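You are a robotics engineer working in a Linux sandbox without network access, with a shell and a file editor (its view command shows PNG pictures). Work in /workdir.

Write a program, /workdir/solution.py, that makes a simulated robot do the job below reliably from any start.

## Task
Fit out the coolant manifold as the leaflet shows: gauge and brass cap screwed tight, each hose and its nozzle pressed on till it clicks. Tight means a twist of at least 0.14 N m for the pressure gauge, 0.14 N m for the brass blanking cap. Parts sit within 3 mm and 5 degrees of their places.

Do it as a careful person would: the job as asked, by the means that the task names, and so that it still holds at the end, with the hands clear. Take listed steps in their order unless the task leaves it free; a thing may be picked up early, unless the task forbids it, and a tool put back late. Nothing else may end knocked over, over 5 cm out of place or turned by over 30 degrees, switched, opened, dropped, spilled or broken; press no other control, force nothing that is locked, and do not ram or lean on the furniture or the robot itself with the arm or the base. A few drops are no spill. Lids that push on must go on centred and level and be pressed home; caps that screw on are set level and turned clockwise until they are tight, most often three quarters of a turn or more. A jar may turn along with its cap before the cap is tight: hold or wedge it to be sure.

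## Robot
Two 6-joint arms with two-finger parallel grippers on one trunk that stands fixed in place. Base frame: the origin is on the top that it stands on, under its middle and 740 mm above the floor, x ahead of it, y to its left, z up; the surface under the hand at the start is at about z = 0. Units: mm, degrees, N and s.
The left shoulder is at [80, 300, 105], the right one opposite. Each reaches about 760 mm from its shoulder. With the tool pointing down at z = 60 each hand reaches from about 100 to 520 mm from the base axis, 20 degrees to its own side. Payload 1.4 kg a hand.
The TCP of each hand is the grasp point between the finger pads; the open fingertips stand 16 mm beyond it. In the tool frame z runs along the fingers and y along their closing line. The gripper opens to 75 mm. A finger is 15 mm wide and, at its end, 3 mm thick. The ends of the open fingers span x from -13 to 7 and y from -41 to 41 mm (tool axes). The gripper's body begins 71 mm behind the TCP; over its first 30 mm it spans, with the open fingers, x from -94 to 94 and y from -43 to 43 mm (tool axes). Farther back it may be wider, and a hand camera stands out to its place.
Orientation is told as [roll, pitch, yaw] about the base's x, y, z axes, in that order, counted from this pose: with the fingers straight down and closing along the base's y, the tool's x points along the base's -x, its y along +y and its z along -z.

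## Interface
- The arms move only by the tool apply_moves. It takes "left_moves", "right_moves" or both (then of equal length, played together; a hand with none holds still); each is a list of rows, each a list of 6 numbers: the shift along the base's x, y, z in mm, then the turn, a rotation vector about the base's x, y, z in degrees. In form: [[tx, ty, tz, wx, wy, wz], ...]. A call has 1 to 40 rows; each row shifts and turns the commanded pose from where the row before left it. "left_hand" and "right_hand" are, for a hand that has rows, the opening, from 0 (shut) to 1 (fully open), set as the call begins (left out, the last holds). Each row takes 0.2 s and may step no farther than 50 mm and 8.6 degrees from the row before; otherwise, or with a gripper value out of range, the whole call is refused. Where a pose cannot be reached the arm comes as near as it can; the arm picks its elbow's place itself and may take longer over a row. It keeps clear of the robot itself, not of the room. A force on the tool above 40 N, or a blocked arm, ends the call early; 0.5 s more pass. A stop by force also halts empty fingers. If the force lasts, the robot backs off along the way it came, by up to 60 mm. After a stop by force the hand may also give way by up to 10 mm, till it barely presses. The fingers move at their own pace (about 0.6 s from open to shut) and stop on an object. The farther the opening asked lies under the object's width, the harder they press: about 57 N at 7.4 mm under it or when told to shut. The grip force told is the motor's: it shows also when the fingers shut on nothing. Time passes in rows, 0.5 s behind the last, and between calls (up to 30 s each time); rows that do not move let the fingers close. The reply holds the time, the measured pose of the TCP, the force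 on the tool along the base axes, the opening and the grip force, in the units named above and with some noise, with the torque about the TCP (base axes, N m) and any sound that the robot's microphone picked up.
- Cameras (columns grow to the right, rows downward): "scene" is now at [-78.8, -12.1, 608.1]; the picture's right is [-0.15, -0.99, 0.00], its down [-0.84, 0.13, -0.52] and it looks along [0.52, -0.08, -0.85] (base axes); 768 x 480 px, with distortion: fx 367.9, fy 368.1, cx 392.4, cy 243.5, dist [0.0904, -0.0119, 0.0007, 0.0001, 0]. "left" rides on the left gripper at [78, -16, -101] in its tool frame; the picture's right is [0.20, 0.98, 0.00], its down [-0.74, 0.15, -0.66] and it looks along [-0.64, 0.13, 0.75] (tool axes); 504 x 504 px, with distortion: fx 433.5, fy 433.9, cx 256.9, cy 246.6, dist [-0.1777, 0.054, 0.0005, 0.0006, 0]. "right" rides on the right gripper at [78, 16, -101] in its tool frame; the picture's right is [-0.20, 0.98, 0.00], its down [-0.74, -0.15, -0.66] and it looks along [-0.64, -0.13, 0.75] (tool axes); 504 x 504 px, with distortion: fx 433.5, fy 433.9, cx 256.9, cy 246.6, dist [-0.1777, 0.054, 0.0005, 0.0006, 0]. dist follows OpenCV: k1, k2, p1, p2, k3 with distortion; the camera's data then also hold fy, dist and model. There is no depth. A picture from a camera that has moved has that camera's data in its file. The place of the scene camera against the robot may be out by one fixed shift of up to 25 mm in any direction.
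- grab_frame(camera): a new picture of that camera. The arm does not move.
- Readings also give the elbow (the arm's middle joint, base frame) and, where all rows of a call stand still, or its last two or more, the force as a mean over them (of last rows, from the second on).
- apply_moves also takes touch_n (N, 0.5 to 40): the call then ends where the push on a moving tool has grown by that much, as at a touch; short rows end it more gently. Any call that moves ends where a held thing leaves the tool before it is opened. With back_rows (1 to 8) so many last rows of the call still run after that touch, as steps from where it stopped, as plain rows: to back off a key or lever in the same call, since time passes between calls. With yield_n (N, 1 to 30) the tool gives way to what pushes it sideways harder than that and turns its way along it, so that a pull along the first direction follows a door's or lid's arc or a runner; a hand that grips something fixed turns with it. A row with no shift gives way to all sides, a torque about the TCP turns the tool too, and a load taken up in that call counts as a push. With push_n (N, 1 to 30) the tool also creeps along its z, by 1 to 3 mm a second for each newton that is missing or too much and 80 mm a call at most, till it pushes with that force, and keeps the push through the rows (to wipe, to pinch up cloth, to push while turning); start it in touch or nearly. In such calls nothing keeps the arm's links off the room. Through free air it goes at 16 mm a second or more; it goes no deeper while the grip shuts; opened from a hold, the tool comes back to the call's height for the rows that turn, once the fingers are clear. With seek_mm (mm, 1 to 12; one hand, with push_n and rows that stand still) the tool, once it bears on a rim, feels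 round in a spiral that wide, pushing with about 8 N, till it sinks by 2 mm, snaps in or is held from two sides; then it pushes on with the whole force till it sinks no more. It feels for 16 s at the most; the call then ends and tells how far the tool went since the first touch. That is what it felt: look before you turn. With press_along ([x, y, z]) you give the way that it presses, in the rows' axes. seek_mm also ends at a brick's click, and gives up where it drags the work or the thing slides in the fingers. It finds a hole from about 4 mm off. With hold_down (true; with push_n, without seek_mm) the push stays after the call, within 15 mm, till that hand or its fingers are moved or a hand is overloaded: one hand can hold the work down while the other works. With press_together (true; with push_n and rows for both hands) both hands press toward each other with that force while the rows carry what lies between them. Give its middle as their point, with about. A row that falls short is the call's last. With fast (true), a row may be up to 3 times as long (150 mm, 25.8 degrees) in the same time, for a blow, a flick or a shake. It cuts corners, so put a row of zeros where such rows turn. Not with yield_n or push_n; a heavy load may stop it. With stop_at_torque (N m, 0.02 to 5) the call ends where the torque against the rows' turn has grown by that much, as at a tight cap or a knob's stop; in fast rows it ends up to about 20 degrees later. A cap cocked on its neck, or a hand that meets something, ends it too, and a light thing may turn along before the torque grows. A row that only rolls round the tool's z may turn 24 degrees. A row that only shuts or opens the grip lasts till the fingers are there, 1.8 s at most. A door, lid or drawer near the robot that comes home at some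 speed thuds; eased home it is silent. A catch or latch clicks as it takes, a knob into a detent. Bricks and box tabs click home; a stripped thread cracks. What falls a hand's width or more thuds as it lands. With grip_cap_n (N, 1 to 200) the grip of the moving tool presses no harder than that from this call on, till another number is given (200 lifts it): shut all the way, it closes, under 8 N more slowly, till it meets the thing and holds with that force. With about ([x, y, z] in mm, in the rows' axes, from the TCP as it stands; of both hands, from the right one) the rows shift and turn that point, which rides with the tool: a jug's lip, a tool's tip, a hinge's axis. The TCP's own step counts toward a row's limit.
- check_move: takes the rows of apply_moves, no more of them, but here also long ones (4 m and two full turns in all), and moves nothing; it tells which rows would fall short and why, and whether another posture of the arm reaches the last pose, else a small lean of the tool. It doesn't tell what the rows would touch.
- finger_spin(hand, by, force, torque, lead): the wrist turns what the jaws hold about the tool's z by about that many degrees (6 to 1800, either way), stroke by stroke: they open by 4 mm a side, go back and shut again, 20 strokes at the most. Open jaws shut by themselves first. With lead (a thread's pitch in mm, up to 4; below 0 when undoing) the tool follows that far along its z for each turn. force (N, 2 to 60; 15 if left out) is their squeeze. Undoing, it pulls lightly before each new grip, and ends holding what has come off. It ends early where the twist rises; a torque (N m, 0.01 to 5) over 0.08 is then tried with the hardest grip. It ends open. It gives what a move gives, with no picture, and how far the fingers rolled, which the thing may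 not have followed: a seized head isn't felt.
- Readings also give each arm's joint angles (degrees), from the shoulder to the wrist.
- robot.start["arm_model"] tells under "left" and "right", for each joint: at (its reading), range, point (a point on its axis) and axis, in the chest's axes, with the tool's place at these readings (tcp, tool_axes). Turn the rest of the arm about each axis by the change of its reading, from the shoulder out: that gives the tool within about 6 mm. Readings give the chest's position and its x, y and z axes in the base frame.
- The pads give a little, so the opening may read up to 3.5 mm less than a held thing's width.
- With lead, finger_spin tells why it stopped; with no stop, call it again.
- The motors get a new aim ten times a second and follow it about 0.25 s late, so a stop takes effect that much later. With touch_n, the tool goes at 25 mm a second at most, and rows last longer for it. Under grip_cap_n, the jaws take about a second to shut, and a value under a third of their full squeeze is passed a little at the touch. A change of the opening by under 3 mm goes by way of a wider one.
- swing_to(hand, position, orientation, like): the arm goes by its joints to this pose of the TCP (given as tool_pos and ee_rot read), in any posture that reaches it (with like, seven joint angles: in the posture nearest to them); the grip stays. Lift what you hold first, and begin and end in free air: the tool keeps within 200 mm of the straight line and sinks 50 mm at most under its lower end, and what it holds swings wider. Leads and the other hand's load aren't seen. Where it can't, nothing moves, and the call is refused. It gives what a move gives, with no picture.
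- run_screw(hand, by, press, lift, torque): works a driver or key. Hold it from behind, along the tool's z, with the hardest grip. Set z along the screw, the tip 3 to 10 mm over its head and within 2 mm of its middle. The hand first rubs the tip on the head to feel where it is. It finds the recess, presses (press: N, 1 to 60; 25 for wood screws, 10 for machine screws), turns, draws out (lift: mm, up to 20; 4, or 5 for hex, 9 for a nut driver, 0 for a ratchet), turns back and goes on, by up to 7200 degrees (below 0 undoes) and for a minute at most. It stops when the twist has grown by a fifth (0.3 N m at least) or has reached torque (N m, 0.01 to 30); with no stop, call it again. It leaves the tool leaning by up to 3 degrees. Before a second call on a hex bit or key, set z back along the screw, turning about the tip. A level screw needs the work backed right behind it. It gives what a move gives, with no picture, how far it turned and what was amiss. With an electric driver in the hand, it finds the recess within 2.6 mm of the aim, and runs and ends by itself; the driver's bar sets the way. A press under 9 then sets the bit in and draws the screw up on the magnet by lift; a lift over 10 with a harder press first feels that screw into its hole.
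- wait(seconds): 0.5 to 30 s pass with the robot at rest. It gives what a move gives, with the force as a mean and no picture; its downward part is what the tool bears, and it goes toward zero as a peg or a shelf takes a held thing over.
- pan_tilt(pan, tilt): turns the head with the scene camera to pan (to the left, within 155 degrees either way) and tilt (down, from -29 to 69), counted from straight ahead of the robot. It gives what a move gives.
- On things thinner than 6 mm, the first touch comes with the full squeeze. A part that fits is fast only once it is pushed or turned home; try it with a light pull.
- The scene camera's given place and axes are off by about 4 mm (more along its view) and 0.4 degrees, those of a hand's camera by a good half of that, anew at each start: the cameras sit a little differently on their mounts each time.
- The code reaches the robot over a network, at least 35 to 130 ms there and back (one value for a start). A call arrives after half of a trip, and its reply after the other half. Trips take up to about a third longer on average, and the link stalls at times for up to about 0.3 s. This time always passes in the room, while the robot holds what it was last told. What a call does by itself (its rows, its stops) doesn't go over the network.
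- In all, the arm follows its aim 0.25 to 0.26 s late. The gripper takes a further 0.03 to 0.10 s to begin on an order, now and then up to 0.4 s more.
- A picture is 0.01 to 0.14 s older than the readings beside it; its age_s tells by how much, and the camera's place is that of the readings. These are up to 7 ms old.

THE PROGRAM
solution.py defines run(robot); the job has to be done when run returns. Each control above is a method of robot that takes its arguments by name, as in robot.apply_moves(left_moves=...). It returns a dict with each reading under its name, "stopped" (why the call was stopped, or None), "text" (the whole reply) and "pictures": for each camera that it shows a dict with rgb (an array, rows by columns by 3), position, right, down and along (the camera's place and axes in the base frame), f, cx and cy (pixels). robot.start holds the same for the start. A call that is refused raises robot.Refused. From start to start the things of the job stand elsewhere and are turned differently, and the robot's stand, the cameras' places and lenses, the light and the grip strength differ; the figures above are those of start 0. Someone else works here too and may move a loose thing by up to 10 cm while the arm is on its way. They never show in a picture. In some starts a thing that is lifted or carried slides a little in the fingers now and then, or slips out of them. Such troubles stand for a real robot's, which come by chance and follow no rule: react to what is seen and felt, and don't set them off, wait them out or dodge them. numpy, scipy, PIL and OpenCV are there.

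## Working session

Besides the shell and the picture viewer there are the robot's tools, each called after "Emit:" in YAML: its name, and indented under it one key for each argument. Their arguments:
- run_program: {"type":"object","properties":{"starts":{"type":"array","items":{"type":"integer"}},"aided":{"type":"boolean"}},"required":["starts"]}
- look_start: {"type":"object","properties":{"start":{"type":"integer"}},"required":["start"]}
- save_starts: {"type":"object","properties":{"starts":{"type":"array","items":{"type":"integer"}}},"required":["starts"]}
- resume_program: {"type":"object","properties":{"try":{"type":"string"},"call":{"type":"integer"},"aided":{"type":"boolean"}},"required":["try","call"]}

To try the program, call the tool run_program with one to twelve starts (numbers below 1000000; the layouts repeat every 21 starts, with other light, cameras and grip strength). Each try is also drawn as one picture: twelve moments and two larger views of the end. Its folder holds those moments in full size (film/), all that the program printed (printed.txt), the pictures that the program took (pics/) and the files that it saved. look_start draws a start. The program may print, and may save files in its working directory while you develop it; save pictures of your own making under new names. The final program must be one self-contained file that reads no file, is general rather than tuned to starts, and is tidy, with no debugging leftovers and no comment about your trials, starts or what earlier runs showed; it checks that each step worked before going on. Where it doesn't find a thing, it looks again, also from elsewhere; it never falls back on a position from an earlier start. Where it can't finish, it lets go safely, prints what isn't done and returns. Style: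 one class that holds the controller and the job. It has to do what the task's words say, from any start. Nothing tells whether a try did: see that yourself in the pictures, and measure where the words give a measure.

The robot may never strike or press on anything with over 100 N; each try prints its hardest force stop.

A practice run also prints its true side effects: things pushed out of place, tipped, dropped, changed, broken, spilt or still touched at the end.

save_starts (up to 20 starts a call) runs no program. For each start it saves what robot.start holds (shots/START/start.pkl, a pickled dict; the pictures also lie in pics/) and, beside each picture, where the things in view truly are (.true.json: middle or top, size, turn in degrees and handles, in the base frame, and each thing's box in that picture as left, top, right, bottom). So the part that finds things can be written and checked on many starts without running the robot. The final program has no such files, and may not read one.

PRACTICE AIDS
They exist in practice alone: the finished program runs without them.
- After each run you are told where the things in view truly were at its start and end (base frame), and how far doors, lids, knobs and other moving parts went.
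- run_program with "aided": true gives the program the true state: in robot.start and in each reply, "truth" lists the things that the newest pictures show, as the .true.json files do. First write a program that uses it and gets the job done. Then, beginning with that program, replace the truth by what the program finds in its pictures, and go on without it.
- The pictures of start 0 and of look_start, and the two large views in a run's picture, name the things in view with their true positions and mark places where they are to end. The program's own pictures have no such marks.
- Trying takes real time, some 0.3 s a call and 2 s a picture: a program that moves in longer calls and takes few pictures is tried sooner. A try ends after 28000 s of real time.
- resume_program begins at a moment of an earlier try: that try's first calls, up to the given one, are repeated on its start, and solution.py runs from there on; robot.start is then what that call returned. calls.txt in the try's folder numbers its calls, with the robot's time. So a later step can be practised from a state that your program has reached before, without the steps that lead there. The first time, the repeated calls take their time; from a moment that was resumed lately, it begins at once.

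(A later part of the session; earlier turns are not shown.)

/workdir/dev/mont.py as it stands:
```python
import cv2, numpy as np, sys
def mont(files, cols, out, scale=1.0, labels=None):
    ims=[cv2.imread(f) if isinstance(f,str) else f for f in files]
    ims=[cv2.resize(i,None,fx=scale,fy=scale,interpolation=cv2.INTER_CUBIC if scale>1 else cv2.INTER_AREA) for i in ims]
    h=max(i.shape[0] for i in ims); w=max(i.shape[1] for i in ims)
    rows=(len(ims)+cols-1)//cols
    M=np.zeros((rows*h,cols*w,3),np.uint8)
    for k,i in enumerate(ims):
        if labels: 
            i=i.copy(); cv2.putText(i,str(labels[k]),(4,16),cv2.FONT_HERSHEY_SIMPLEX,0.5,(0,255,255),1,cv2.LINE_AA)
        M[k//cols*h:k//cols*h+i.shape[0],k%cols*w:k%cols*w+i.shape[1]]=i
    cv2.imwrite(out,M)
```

View /workdir/runs/002_start20/pics/000_scene.png

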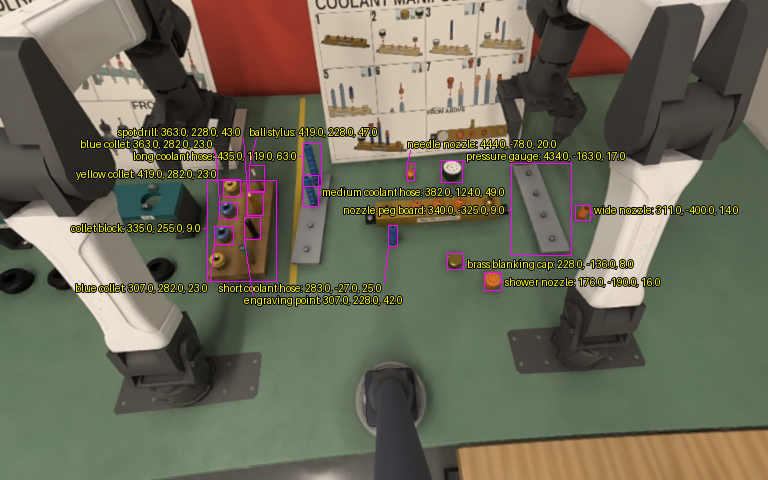

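```bash
cd /workdir; ls runs runs/*; python3 -c "
import cv2
a=cv2.imread('shots/7/pics/000_scene.png')[40:280,60:370]
cv2.imwrite('tmp/a.png',cv2.resize(a,None,fx=4,fy=4,interpolation=cv2.INTER_CUBIC))
"; python3 -c "
import pickle
for i in range(20):
    d=pickle.load(open(f'shots/{i}/start.pkl','rb'))
    print(i,d['left_tool_pos'],d['left_ee_rot'],d['right_tool_pos'],d['right_ee_rot'],d['head pan, tilt'],d['pictures']['scene']['position'],d['pictures']['scene']['f'],d['pictures']['right']['f'],d['pictures']['left']['f'])
"
```

```text
runs:
002_start20

runs/002_start20:
pics
0 [397.2, 296.3, 121.0] [-0.4, 1.5, 0.0] [398.9, -297.1, 126.8] [0.2, 1.3, -0.2] [-8.5, 58.4] [-78.8 -12.1 608.1] 367.9 433.5 433.5
1 [397.3, 296.9, 108.4] [-0.2, 1.4, 0.1] [398.8, -297.2, 116.5] [0.4, 1.8, 1.0] [-39.5, 55.5] [-93.3 -55.  612.4] 342.1 433.5 433.5
2 [397.8, 296.4, 114.4] [-0.3, 1.3, 0.0] [396.1, -296.6, 123.2] [0.3, 2.3, 0.0] [-31.6, 53.5] [-83.9 -46.7 615.4] 355.5 433.5 433.5
3 [398.6, 296.5, 108.7] [-0.3, 1.2, 0.0] [397.7, -296.3, 118.0] [0.3, 2.0, 0.0] [-26.6, 58.4] [-86.5 -36.8 608.1] 305.2 433.5 433.5
4 [398.0, 296.8, 114.7] [-0.2, 1.3, 0.0] [396.0, -296.3, 122.9] [0.2, 2.3, -0.6] [-33.7, 48.0] [-79.8 -53.5 624.4] 353.3 433.5 433.5
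5 [397.3, 296.7, 122.4] [-0.2, 1.3, 0.1] [399.0, -297.1, 126.6] [0.2, 1.2, 0.0] [-14.6, 61.5] [-85.1 -19.4 603.7] 347.8 433.5 433.5
6 [396.8, 296.7, 110.4] [-0.3, 1.5, 0.0] [397.0, -297.1, 119.1] [0.2, 2.2, -0.1] [-18.7, 50.8] [-72.1 -29.8 619.7] 316.0 433.5 433.5
7 [397.6, 296.9, 109.8] [-0.2, 1.3, 0.0] [188.1, -629.2, 117.4] [-1.0, 0.1, -0.2] [-42.0, 54.5] [-94.7 -58.7 613.9] 316.4 433.5 433.5
8 [397.5, 296.1, 104.4] [-0.4, 1.3, 0.0] [395.9, -297.1, 119.5] [0.2, 2.3, -0.1] [-17.4, 54.5] [-76.1 -26.3 613.9] 369.2 433.5 433.5
9 [392.6, 296.7, 103.5] [-0.3, 2.5, 0.0] [398.0, -296.8, 121.0] [0.2, 1.1, -0.1] [-28.4, 63.0] [-93.9 -35.6 601.8] 283.0 433.5 433.5
10 [395.4, 297.1, 110.7] [-0.1, 1.8, 0.1] [397.0, -296.8, 118.9] [0.2, 2.2, 0.0] [-27.3, 46.5] [-72.7 -45.  626.9] 312.0 433.5 433.5
11 [396.9, 296.6, 117.8] [-0.2, 1.4, 0.1] [297.7, -243.3, 125.7] [0.0, 1.5, 0.0] [26.4, 59.6] [-88.   35.7 606.4] 353.0 433.5 433.5
12 [395.3, 296.7, 110.2] [-0.2, 1.8, 0.1] [396.5, -296.9, 119.0] [0.2, 2.4, -0.2] [-25.5, 60.8] [-89.1 -33.8 604.7] 378.0 433.5 433.5
13 [388.6, 219.8, 109.3] [-0.1, 1.2, 0.0] [397.4, -296.9, 119.0] [0.1, 2.0, -0.1] [-17.0, 61.8] [-86.3 -22.6 603.4] 368.3 433.5 433.5
14 [396.3, 296.9, 109.8] [-0.3, 1.6, 0.0] [398.1, -296.8, 117.9] [0.2, 1.9, -0.4] [-4.8, 46.8] [-62.6  -8.1 626.3] 313.1 433.5 433.5
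15 [397.9, 296.7, 106.3] [-0.3, 1.2, 0.0] [398.0, -296.3, 116.4] [0.3, 2.0, -0.1] [-30.8, 61.6] [-93.5 -39.6 603.7] 387.7 433.5 433.5
16 [396.5, 296.7, 109.5] [-0.3, 1.5, 0.0] [398.0, -296.8, 117.9] [0.2, 2.0, -0.1] [-21.4, 66.1] [-94.8 -25.5 597.9] 305.9 433.5 433.5
17 [393.3, 296.8, 118.8] [-0.2, 2.3, 0.0] [299.3, -242.0, 125.6] [0.0, 1.0, -0.9] [19.8, 58.0] [-82.   28.  608.7] 308.0 433.5 433.5
18 [396.1, 296.4, 109.6] [-0.3, 1.6, 0.0] [397.6, -296.5, 118.0] [0.2, 2.1, 0.0] [-9.3, 50.5] [-68.  -15.1 620.1] 278.7 433.5 433.5
19 [396.3, 296.8, 103.1] [-0.2, 1.5, 0.1] [397.7, -296.5, 117.4] [0.2, 1.9, 0.0] [-24.9, 51.6] [-76.8 -38.7 618.4] 382.4 433.5 433.5
```

View /workdir/tmp/a.png

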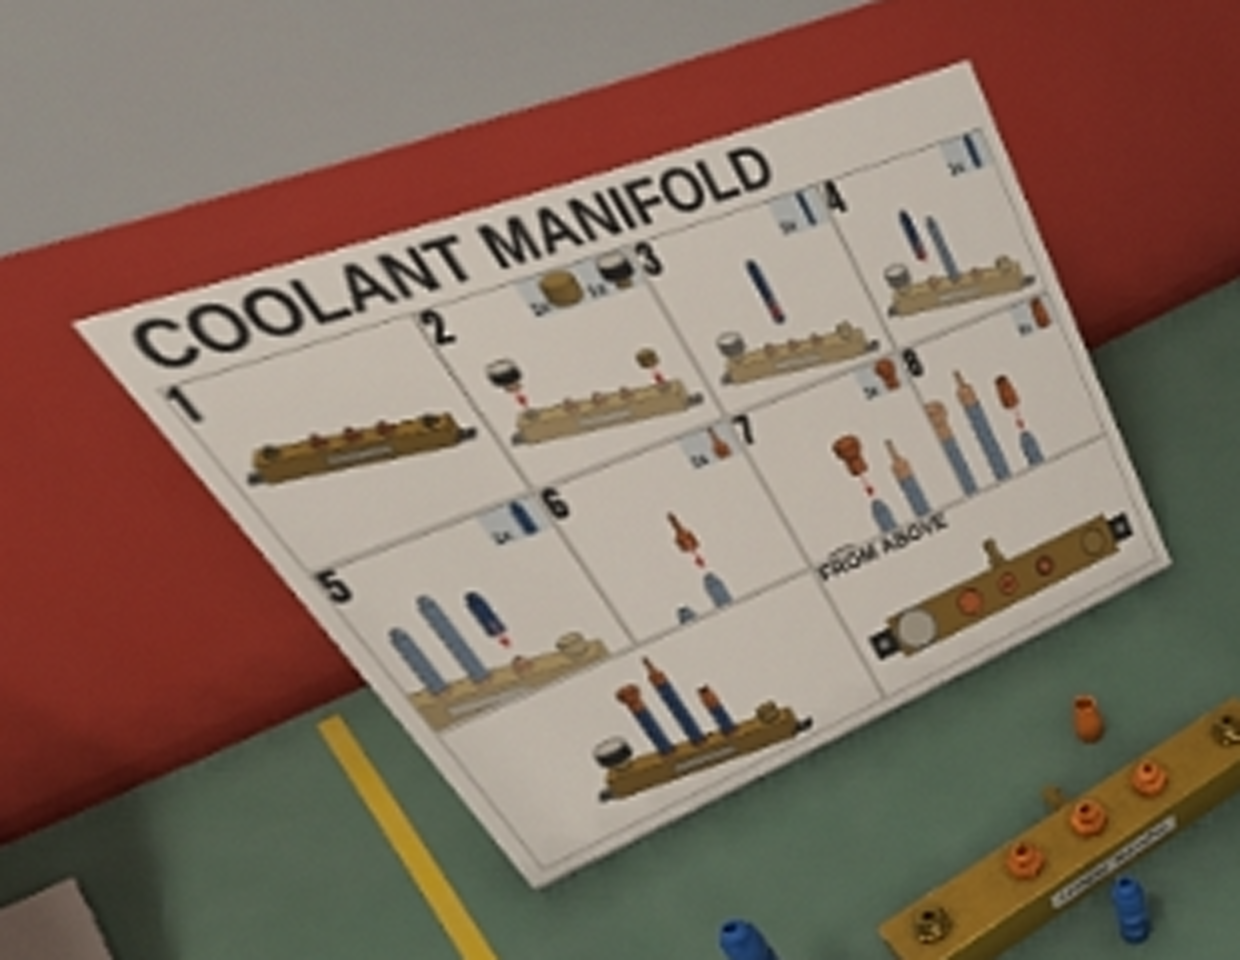

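```bash
cd /workdir; cat > dev/kin.py <<'E'
import numpy as np
from scipy.spatial.transform import Rotation as Rot
DOWN=np.diag([-1.,1,-1])
def rv(v): return Rot.from_rotvec(np.radians(v)).as_matrix()
def tovec(R): return np.degrees(Rot.from_matrix(R).as_rotvec())
def rpy2R(e): return Rot.from_euler('xyz',e,degrees=True).as_matrix()@DOWN
def R2rpy(R): return Rot.from_matrix(R@DOWN.T).as_euler('xyz',degrees=True)
class Kin:
    def __init__(s,start,side):
        m=start['arm_model'][side]; k=[0,1,3,4,5,6]
        s.at=np.array(m['at'])[k]; s.rng=np.array(m['range'])[k]
        c=np.array([0,0,105.])
        s.pt=np.array(m['point'])[k]+c; s.ax=np.array(m['axis'])[k]; s.ax/=np.linalg.norm(s.ax,axis=1)[:,None]
        s.tcp=np.array(m['tcp'])+c; s.R0=np.array(m['tool_axes']).T
    def fk(s,q,full=False):
        R=np.eye(3); t=np.zeros(3); P=[];A=[]
        for i in range(6):
            p=R@s.pt[i]+t; a=R@s.ax[i]; P.append(p);A.append(a)
            Q=rv(a*(q[i]-s.at[i])); R=Q@R; t=Q@(t-p)+p
        if full: return R@s.tcp+t,R@s.R0,np.array(P),np.array(A)
        return R@s.tcp+t,R@s.R0
    def ik(s,p,R,q0=None,margin=1):
        q=(s.at if q0 is None else q0).copy()
        for it in range(60):
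            pp,RR,P,A=s.fk(q,True)
            e=np.r_[p-pp,200*np.radians(tovec(R@RR.T))]
            if np.abs(e).max()<.05: break
            J=np.c_[np.cross(A,pp-P),200*A].T
            d=np.degrees(np.linalg.solve(J.T@J+25*np.eye(6),J.T@e))
            d*=min(1,25/np.abs(d).max())
            q=np.clip(q+d,s.rng[:,0]+margin,s.rng[:,1]-margin)
        return q,np.linalg.norm(e)
E
python3 - <<'E'
import sys,pickle; sys.path.insert(0,'/workdir/dev')
from kin import *
d=pickle.load(open('/workdir/shots/0/start.pkl','rb'))
K=Kin(d,'right')
print(K.fk(np.array([0,0,90,0,90,0.]),True))
for tilt in [-30,-15,0,15,30,45,60,90]:
    print('tilt',tilt)
    for z in [220,190,160,130,100,60,15]:
        s=''
        for r in range(60,760,20):
            q,e=K.ik(np.array([60+r,-300,z]),rv([0,-tilt,0])@DOWN)
            s+='#' if e<1 else '.'
        i=s.find('#');j=s.rfind('#')
        print('  z',z,(60+20*i,60+20*j) if i>=0 else None,end=';')
    print()
E
```

```text
(array([ 565.30131732, -299.98143177,  384.94141381]), array([[ 6.46028197e-05, -1.25715300e-04,  9.99969976e-01],
       [-2.81914801e-05,  1.00000961e+00,  1.57670158e-04],
       [-9.99968747e-01, -2.69995702e-06,  5.50281549e-05]]), array([[  60.        , -300.        ,   64.1       ],
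       [  80.00024423, -300.01519275,  105.        ],
       [  79.95636894, -299.99611484,  369.0369249 ],
       [ 325.02015183, -299.94260764,  429.01566654],
       [ 399.02949174, -299.95886115,  468.53157906],
       [ 434.24868564, -300.04048748,  429.03193706]]), array([[ 0.00000000e+00,  0.00000000e+00,  1.00000000e+00],
       [-4.03484324e-05,  9.99999999e-01,  0.00000000e+00],
       [-4.03484324e-05,  9.99999999e-01, -1.91058744e-19],
       [-4.03484324e-05,  9.99999999e-01, -2.45846557e-19],
       [ 3.58891499e-05, -1.73855509e-06, -9.99999999e-01],
       [ 9.99999986e-01,  1.57674890e-04,  5.50298064e-05]]))
tilt -30
  z 220 None;  z 190 None;  z 160 None;  z 130 None;  z 100 (100, 100);  z 60 (60, 240);  z 15 (60, 280);
tilt -15
  z 220 None;  z 190 None;  z 160 None;  z 130 (160, 180);  z 100 (60, 280);  z 60 (60, 340);  z 15 (60, 380);
tilt 0
  z 220 None;  z 190 None;  z 160 (140, 300);  z 130 (80, 360);  z 100 (60, 400);  z 60 (60, 440);  z 15 (60, 460);
tilt 15
  z 220 (180, 340);  z 190 (120, 400);  z 160 (100, 440);  z 130 (60, 460);  z 100 (60, 480);  z 60 (60, 500);  z 15 (60, 520);
tilt 30
  z 220 (100, 480);  z 190 (80, 500);  z 160 (60, 520);  z 130 (60, 540);  z 100 (60, 560);  z 60 (60, 580);  z 15 (60, 600);
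tilt 45
  z 220 (60, 560);  z 190 (60, 580);  z 160 (60, 600);  z 130 (60, 620);  z 100 (80, 620);  z 60 (120, 640);  z 15 (140, 660);
tilt 60
  z 220 (60, 640);  z 190 (60, 660);  z 160 (100, 660);  z 130 (140, 680);  z 100 (160, 700);  z 60 (180, 700);  z 15 (280, 700);
tilt 90
  z 220 (220, 740);  z 190 (240, 740);  z 160 (240, 740);  z 130 (320, 740);  z 100 (340, 740);  z 60 (460, 740);  z 15 (520, 740);
```

```bash
cd /workdir; cat > dev/drv.py <<'E'
import numpy as np, pickle, time, os
from kin import *
class Drv:
    def __init__(s,robot,side='right'):
        s.r=robot; s.side=side; s.last=robot.start; s.log=[]; s.cmd={}
        for a in ('left','right'):
            s.cmd[a]=s.pose(a)
        s.log.append(('start',robot.start))
    def pose(s,a=None):
        a=a or s.side
        return np.array(s.last[a+'_tool_pos'],float),rpy2R(s.last[a+'_ee_rot'])
    def call(s,name,tag=None,**k):
        t=time.time()
        r=getattr(s.r,name)(**k)
        if 'right_tool_pos' in r: s.last=r
        s.log.append((tag or name,r))
        a=s.side
        if name!='grab_frame':
            extra=[l for l in r['text'].split('\n') if not l.startswith(('left_','right_','chest','time_s','head'))]
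            print(f"{len(s.log)-1} {tag or name} t={r.get('time_s')} p={r.get(a+'_tool_pos')} r={r.get(a+'_ee_rot')} F={r.get(a+'_contact_force')} M={r.get(a+'_moment')} o={r.get(a+'_opening')} g={r.get(a+'_gripper_force')} stop={r.get('stopped')} {extra} pics={list(r.get('pictures') or {})}")
        return r
    def move(s,p,R,step=40,a=None,hand=None,tag=None,still=0,**k):
        a=a or s.side
        p0,R0=s.cmd[a]; p=np.array(p,float)
        d=p-p0; w=tovec(R@R0.T)
        n=int(max(1,np.ceil(np.linalg.norm(d)/step),np.ceil(np.linalg.norm(w)/8)))
        rows=[list(map(float,np.r_[d,w]/n))]*n+[[0.]*6]*still
        k[a+'_moves']=rows
        if hand is not None: k[a+'_hand']=hand
        r=s.call('apply_moves',tag,**k)
        s.cmd[a]=(p,R)
        print('    err',np.round(s.pose(a)[0]-p,1),np.round(tovec(s.pose(a)[1]@R.T),1))
        return r
    def pic(s,cam=None,tag=None):
        return s.call('grab_frame',tag,camera=cam or s.side)
    def save(s,f='log.pkl'):
        pickle.dump(s.log,open(f,'wb'))
def ori(yaw,tilt,spin=0): return rv([0,0,yaw])@rv([0,-tilt,0])@rv([0,0,spin])@DOWN
E
cat > solution.py <<'E'
import sys,os,time
sys.path.insert(0,'/workdir/dev')
from drv import *
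def run(robot):
    print(os.getcwd(),os.cpu_count(),[m for m in dir(robot) if not m.startswith('_')])
    d=Drv(robot)
    r=d.move([380,-297,150],ori(0,10))
    print(r['text']); print(r.keys())
    r=d.pic(); print(r['text'],r.keys())
    d.move([330,-250,150],ori(10,0)); d.pic()
    d.move([300,-225,130],ori(10,0)); d.pic(); d.pic('scene')
    d.move([300,-225,80],ori(10,0)); d.pic()
    d.move([330,-225,70],ori(10,0)); d.pic()
    d.move([330,-160,90],ori(10,0)); d.pic()
    d.move([330,-300,90],ori(10,0)); d.pic()
    d.move([330,-220,160],ori(0,20)); d.pic()
    d.move([330,-220,220],ori(0,30)); d.pic()
    d.move([300,-220,250],ori(0,45)); d.pic()
    d.move([240,-220,150],ori(0,0)); d.pic()
    d.move([160,-240,100],ori(0,0)); d.pic()
    d.move([160,-240,150],ori(0,10)); d.pic()
    d.move([300,-100,160],ori(35,10)); d.pic()
    d.move([330,-40,160],ori(35,15)); d.pic()
    d.move([330,-300,160],ori(0,15)); d.pic()
    d.move([330,-420,120],ori(-20,0)); d.pic();d.pic('scene')
    d.save()
E
```

```text
(no output)
```

Emit:
run_program:
  starts: [0]
  aided: true

```text
start 0: the program ran to its end; ended at 21 s after 36 calls; force stops 0; side effects: none; picture: runs/003_start0/film.png
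truly, at the start (base frame, mm): pressure gauge middle [188.0, -225.0, 17.0], turned 12.0 degrees; brass blanking cap middle [420.0, -483.0, 8.0], turned -177.0 degrees; long coolant hose middle [432.0, 16.0, 63.0], turned -67.0 degrees; medium coolant hose middle [383.0, -5.0, 49.0], turned -67.0 degrees; short coolant hose middle [399.0, -161.0, 25.0], turned 22.0 degrees; needle nozzle middle [420.0, -353.0, 20.0], turned 165.0 degrees; shower nozzle middle [306.0, -199.0, 16.0], turned 20.0 degrees; wide nozzle middle [198.0, -289.0, 14.0], turned 86.0 degrees; yellow collet middle [419.0, 182.0, 23.0], turned -90.0 degrees; blue collet middle [363.0, 182.0, 23.0], turned -90.0 degrees; blue collet middle [307.0, 182.0, 23.0], turned -90.0 degrees; knurled collet nut middle [255.0, 289.0, 11.0], turned -90.0 degrees; nozzle peg board middle [340.0, -425.0, 9.0], turned -90.0 degrees; ball stylus middle [419.0, 128.0, 47.0], turned -90.0 degrees; spot drill middle [363.0, 128.0, 43.0], turned -90.0 degrees; collet block middle [335.0, 155.0, 9.0], turned -90.0 degrees
truly, at the end (base frame, mm): pressure gauge middle [188.0, -225.0, 17.0], turned 12.0 degrees; brass blanking cap middle [420.0, -483.0, 8.0], turned -177.0 degrees; long coolant hose middle [432.0, 16.0, 63.0], turned -67.0 degrees; medium coolant hose middle [383.0, -5.0, 49.0], turned -67.0 degrees; short coolant hose middle [399.0, -161.0, 25.0], turned 22.0 degrees; needle nozzle middle [420.0, -353.0, 20.0], turned 165.0 degrees; shower nozzle middle [306.0, -199.0, 16.0], turned 20.0 degrees; wide nozzle middle [198.0, -289.0, 14.0], turned 86.0 degrees; nozzle peg board middle [340.0, -425.0, 9.0], turned -90.0 degrees; yellow collet middle [419.0, 182.0, 23.0], turned -90.0 degrees;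 blue collet middle [363.0, 182.0, 23.0], turned -90.0 degrees; blue collet middle [307.0, 182.0, 23.0], turned -90.0 degrees; knurled collet nut middle [255.0, 289.0, 11.0], turned -90.0 degrees; ball stylus middle [419.0, 128.0, 47.0], turned -90.0 degrees; spot drill middle [363.0, 128.0, 43.0], turned -90.0 degrees; collet block middle [335.0, 155.0, 9.0], turned -90.0 degrees
  0.2 -0.1]
16 apply_moves t=8.6 p=[327.5, -219.7, 154.1] r=[0.1, -19.3, 0.4] F=[0.1, -0.7, -0.9] M=[-0.01, 0.0, 0.05] o=75.0 g=0.2 stop=None ["right joints allow a turn about the tool's z of: [100.0, -140.0]"] pics=[]
    err [-2.5  0.3 -5.9] [0.1 0.7 0.4]
18 apply_moves t=9.6 p=[331.0, -219.2, 217.9] r=[-0.1, -29.5, 0.4] F=[-1.2, -0.7, -2.9] M=[0.03, -0.03, -0.03] o=75.0 g=0.1 stop=None ["right joints allow a turn about the tool's z of: [100.0, -140.0]"] pics=[]
    err [ 1.   0.8 -2.1] [-0.1  0.5  0.4]
20 apply_moves t=10.6 p=[302.1, -219.5, 251.4] r=[0.1, -45.0, 0.6] F=[-0.1, 0.0, 0.6] M=[-0.01, 0.0, 0.07] o=75.0 g=0.0 stop=None ["right joints allow a turn about the tool's z of: [100.0, -150.0]"] pics=[]
    err [2.1 0.5 1.4] [0.1 0.  0.7]
22 apply_moves t=12.4 p=[242.1, -218.3, 151.3] r=[-0.1, -0.5, -0.1] F=[1.2, 0.2, 0.8] M=[0.01, 0.02, 0.0] o=75.0 g=0.1 stop=None ["right joints allow a turn about the tool's z of: [100.0, -150.0]"] pics=[]
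    err [2.1 1.7 1.3] [-0.1 -0.5 -0.1]
24 apply_moves t=13.7 p=[162.8, -241.4, 100.7] r=[-0.2, -0.2, 0.2] F=[1.2, -1.1, 1.4] M=[-0.03, -0.01, 0.03] o=75.0 g=0.2 stop=None ["right joints allow a turn about the tool's z of: [70.0, -130.0]"] pics=[]
    err [ 2.8 -1.4  0.7] [-0.2 -0.2  0.2]
26 apply_moves t=14.7 p=[159.4, -238.5, 147.3] r=[0.2, -9.9, 0.2] F=[0.4, -0.7, 0.1] M=[0.01, 0.01, 0.06] o=75.0 g=0.0 stop=None ["right joints allow a turn about the tool's z of: [70.0, -120.0]"] pics=[]
    err [-0.6  1.5 -2.7] [0.2 0.1 0.2]
28 apply_moves t=16.3 p=[298.7, -99.5, 156.9] r=[0.0, -9.8, 34.6] F=[-1.8, -2.3, -1.0] M=[0.03, -0.02, -0.03] o=75.0 g=0.1 stop=None ["right joints allow a turn about the tool's z of: [120.0, -130.0]"] pics=[]
    err [-1.3  0.5 -3.1] [-0.1  0.2 -0.4]
30 apply_moves t=17.5 p=[328.8, -41.0, 158.9] r=[0.3, -14.9, 34.9] F=[-2.2, -2.3, -2.5] M=[0.01, -0.04, 0.0] o=75.0 g=0.0 stop=None ["right joints allow a turn about the tool's z of: [110.0, -130.0]"] pics=[]
    err [-1.2 -1.  -1.1] [ 0.2  0.2 -0. ]
32 apply_moves t=19.6 p=[333.7, -298.2, 159.9] r=[-0.1, -15.1, -0.1] F=[1.7, 0.4, 1.0] M=[-0.02, -0.03, -0.07] o=75.0 g=0.1 stop=None ["right joints allow a turn about the tool's z of: [120.0, -120.0]"] pics=[]
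    err [ 3.7  1.8 -0.1] [-0.1 -0.1 -0.1]
34 apply_moves t=21.0 p=[328.4, -418.7, 121.5] r=[0.3, 0.2, -20.3] F=[-1.9, 0.5, 0.0] M=[0.01, -0.02, -0.02] o=75.0 g=0.0 stop=None ["right joints allow a turn about the tool's z of: [120.0, -120.0]"] pics=[]
    err [-1.6  1.3  1.5] [ 0.4  0.1 -0.3]
```

```bash
cd /workdir; ls runs/003_start0 runs/003_start0/pics | head -80; head -c 3000 runs/003_start0/printed.txt; python3 -c "
import sys,glob; sys.path.insert(0,'dev')
from mont import *
f=sorted(glob.glob('runs/003_start0/pics/*right.png'))
print(f)
mont(f[1:10],3,'tmp/a.png',1,[x[-13:] for x in f[1:10]])
mont(f[10:],3,'tmp/b.png',1,[x[-13:] for x in f[10:]])
"
```

```text
runs/003_start0:
calls.txt
film
film.png
log.pkl
pics
printed.txt
solution.py

runs/003_start0/pics:
000_left.json
000_left.png
000_right.json
000_right.png
000_scene.json
000_scene.png
002_right.json
002_right.png
004_right.json
004_right.png
006_right.json
006_right.png
007_scene.json
007_scene.png
009_right.json
009_right.png
011_right.json
011_right.png
013_right.json
013_right.png
015_right.json
015_right.png
018_right.json
018_right.png
020_right.json
020_right.png
022_right.json
022_right.png
024_right.json
024_right.png
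027_right.json
027_right.png
029_right.json
029_right.png
031_right.json
031_right.png
033_right.json
033_right.png
036_right.json
036_right.png
038_right.json
038_right.png
039_scene.json
039_scene.png
/workdir/runs/003_start0 2 ['Refused', 'start']
1 apply_moves t=1.0 p=[381.8, -297.8, 150.3] r=[0.2, -9.9, -0.1] F=[2.8, 0.8, 2.3] M=[0.03, 0.04, 0.0] o=75.0 g=0.2 stop=None ["right joints allow a turn about the tool's z of: [120.0, -120.0]"] pics=[]
    err [ 1.8 -0.8  0.3] [ 0.2  0.1 -0.1]
time_s: 1.0
left_tool_pos: [397.2, 295.9, 121.0]
left_ee_rot: [-0.4, 1.5, -0.1]
left_contact_force: [0.1, 0.1, -0.2]
left_moment: [-0.01, 0.02, -0.01]
left_opening: 75.2
left_gripper_force: 0.1
left_joint angles: [0.4, 26.0, 0.0, 73.8, 81.7, 89.6, 0.3]
left_elbow: [197.2, 298.7, 341.5]
right_tool_pos: [381.8, -297.8, 150.3]
right_ee_rot: [0.2, -9.9, -0.1]
right_contact_force: [2.8, 0.8, 2.3]
right_moment: [0.03, 0.04, 0.0]
right_opening: 75.0
right_gripper_force: 0.2
right_joint angles: [0.3, 11.7, 0.0, 85.0, 73.4, 89.9, 0.4]
right_elbow: [132.9, -301.2, 362.7]
right joints allow a turn about the tool's z of: [120.0, -120.0]
chest position: [0.1, -0.1, 105.1]
chest axes: [[1.0, 0.0, 0.0], [0.0, 1.0, 0.0], [0.0, 0.0, 1.0]]
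head pan, tilt: [-8.5, 58.4]
dict_keys(['stopped', 'text', 'time_s', 'left_tool_pos', 'left_ee_rot', 'left_contact_force', 'left_moment', 'left_opening', 'left_gripper_force', 'left_joint angles', 'left_elbow', 'right_tool_pos', 'right_ee_rot', 'right_contact_force', 'right_moment', 'right_opening', 'right_gripper_force', 'right_joint angles', 'right_elbow', "right joints allow a turn about the tool's z of", 'chest position', 'chest axes', 'head pan, tilt', 'truth', 'pictures'])
taken dict_keys(['stopped', 'text', 'taken', 'truth', 'pictures'])
3 apply_moves t=2.1 p=[331.2, -249.9, 151.5] r=[0.0, -0.4, 10.2] F=[-1.7, 0.6, 0.3] M=[0.0, -0.03, 0.01] o=75.0 g=0.1 stop=None ["right joints allow a turn about the tool's z of: [120.0, -120.0]"] pics=[]
    err [1.2 0.1 1.5] [ 0.1 -0.4  0.2]
5 apply_moves t=3.1 p=[301.8, -226.3, 130.4] r=[0.1, 0.1, 10.3] F=[0.7, 0.1, 0.1] M=[-0.02, 0.03, 0.02] o=75.0 g=0.0 stop=None ["right joints allow a turn about the tool's z of: [120.0, -130.0]"] pics=[]
    err [ 1.8 -1.3  0.4] [0.1 0.1 0.3]
8 apply_moves t=4.2 p=[303.0, -224.3, 81.0] r=[0.2, -0.4, 10.2] F=[0.9, -0.4, 1.0] M=[0.02, 0.03, 0.04] o=75.0 g=0.2 stop=None ["right joints allow a turn about the tool's z of: [110.0, -130.0]"] pics=[]
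    err [3.  0.7 1. ] [ 0.3 -0.4  0.2]
10 apply_moves t=5.0 p=[329.4, -224.3, 69.4] r=[0.1, 0.2, 10.1] F=[-3.0, 0.0, -1.0] M=[0.01, -0.02, -0.03] o=75.0 g=0.0 stop=None ["right joints allow a turn about the tool's z of: [120.0, -130.0]"] pics=[]
    err [-0.6  0.7 -0.6] [0.1 0.2 0.1]
12 apply_moves t=6.0 p=[331.6, -160.7, 86.4] r=[0.3, -0.2, 10.3] F=[-1.9, 0.3, -0.5] M=[0.02, -0.04, 0.0] o=75.0 g=0.1 stop=None ["right joints allow a turn about the tool's z of: [100.0, -140.0]"] pics=[]
    err [ 1.6 -0.7 -3.6] [ 0.3 -0.1  0.3]
14 apply_moves t=7.4 p=[331.0, -299.5, 88.3] r=[-0.1, 0.2, 9.9] F=[2.5, 1.9, 0.1] M=[-0.05, 0.0, -0.03] o=75.0 g=0.0 stop=None ["right joints allow a turn about the tool's z of: [130.0, -110.0]"] pics['runs/003_start0/pics/000_right.png', 'runs/003_start0/pics/002_right.png', 'runs/003_start0/pics/004_right.png', 'runs/003_start0/pics/006_right.png', 'runs/003_start0/pics/009_right.png', 'runs/003_start0/pics/011_right.png', 'runs/003_start0/pics/013_right.png', 'runs/003_start0/pics/015_right.png', 'runs/003_start0/pics/018_right.png', 'runs/003_start0/pics/020_right.png', 'runs/003_start0/pics/022_right.png', 'runs/003_start0/pics/024_right.png', 'runs/003_start0/pics/027_right.png', 'runs/003_start0/pics/029_right.png', 'runs/003_start0/pics/031_right.png', 'runs/003_start0/pics/033_right.png', 'runs/003_start0/pics/036_right.png', 'runs/003_start0/pics/038_right.png']
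```

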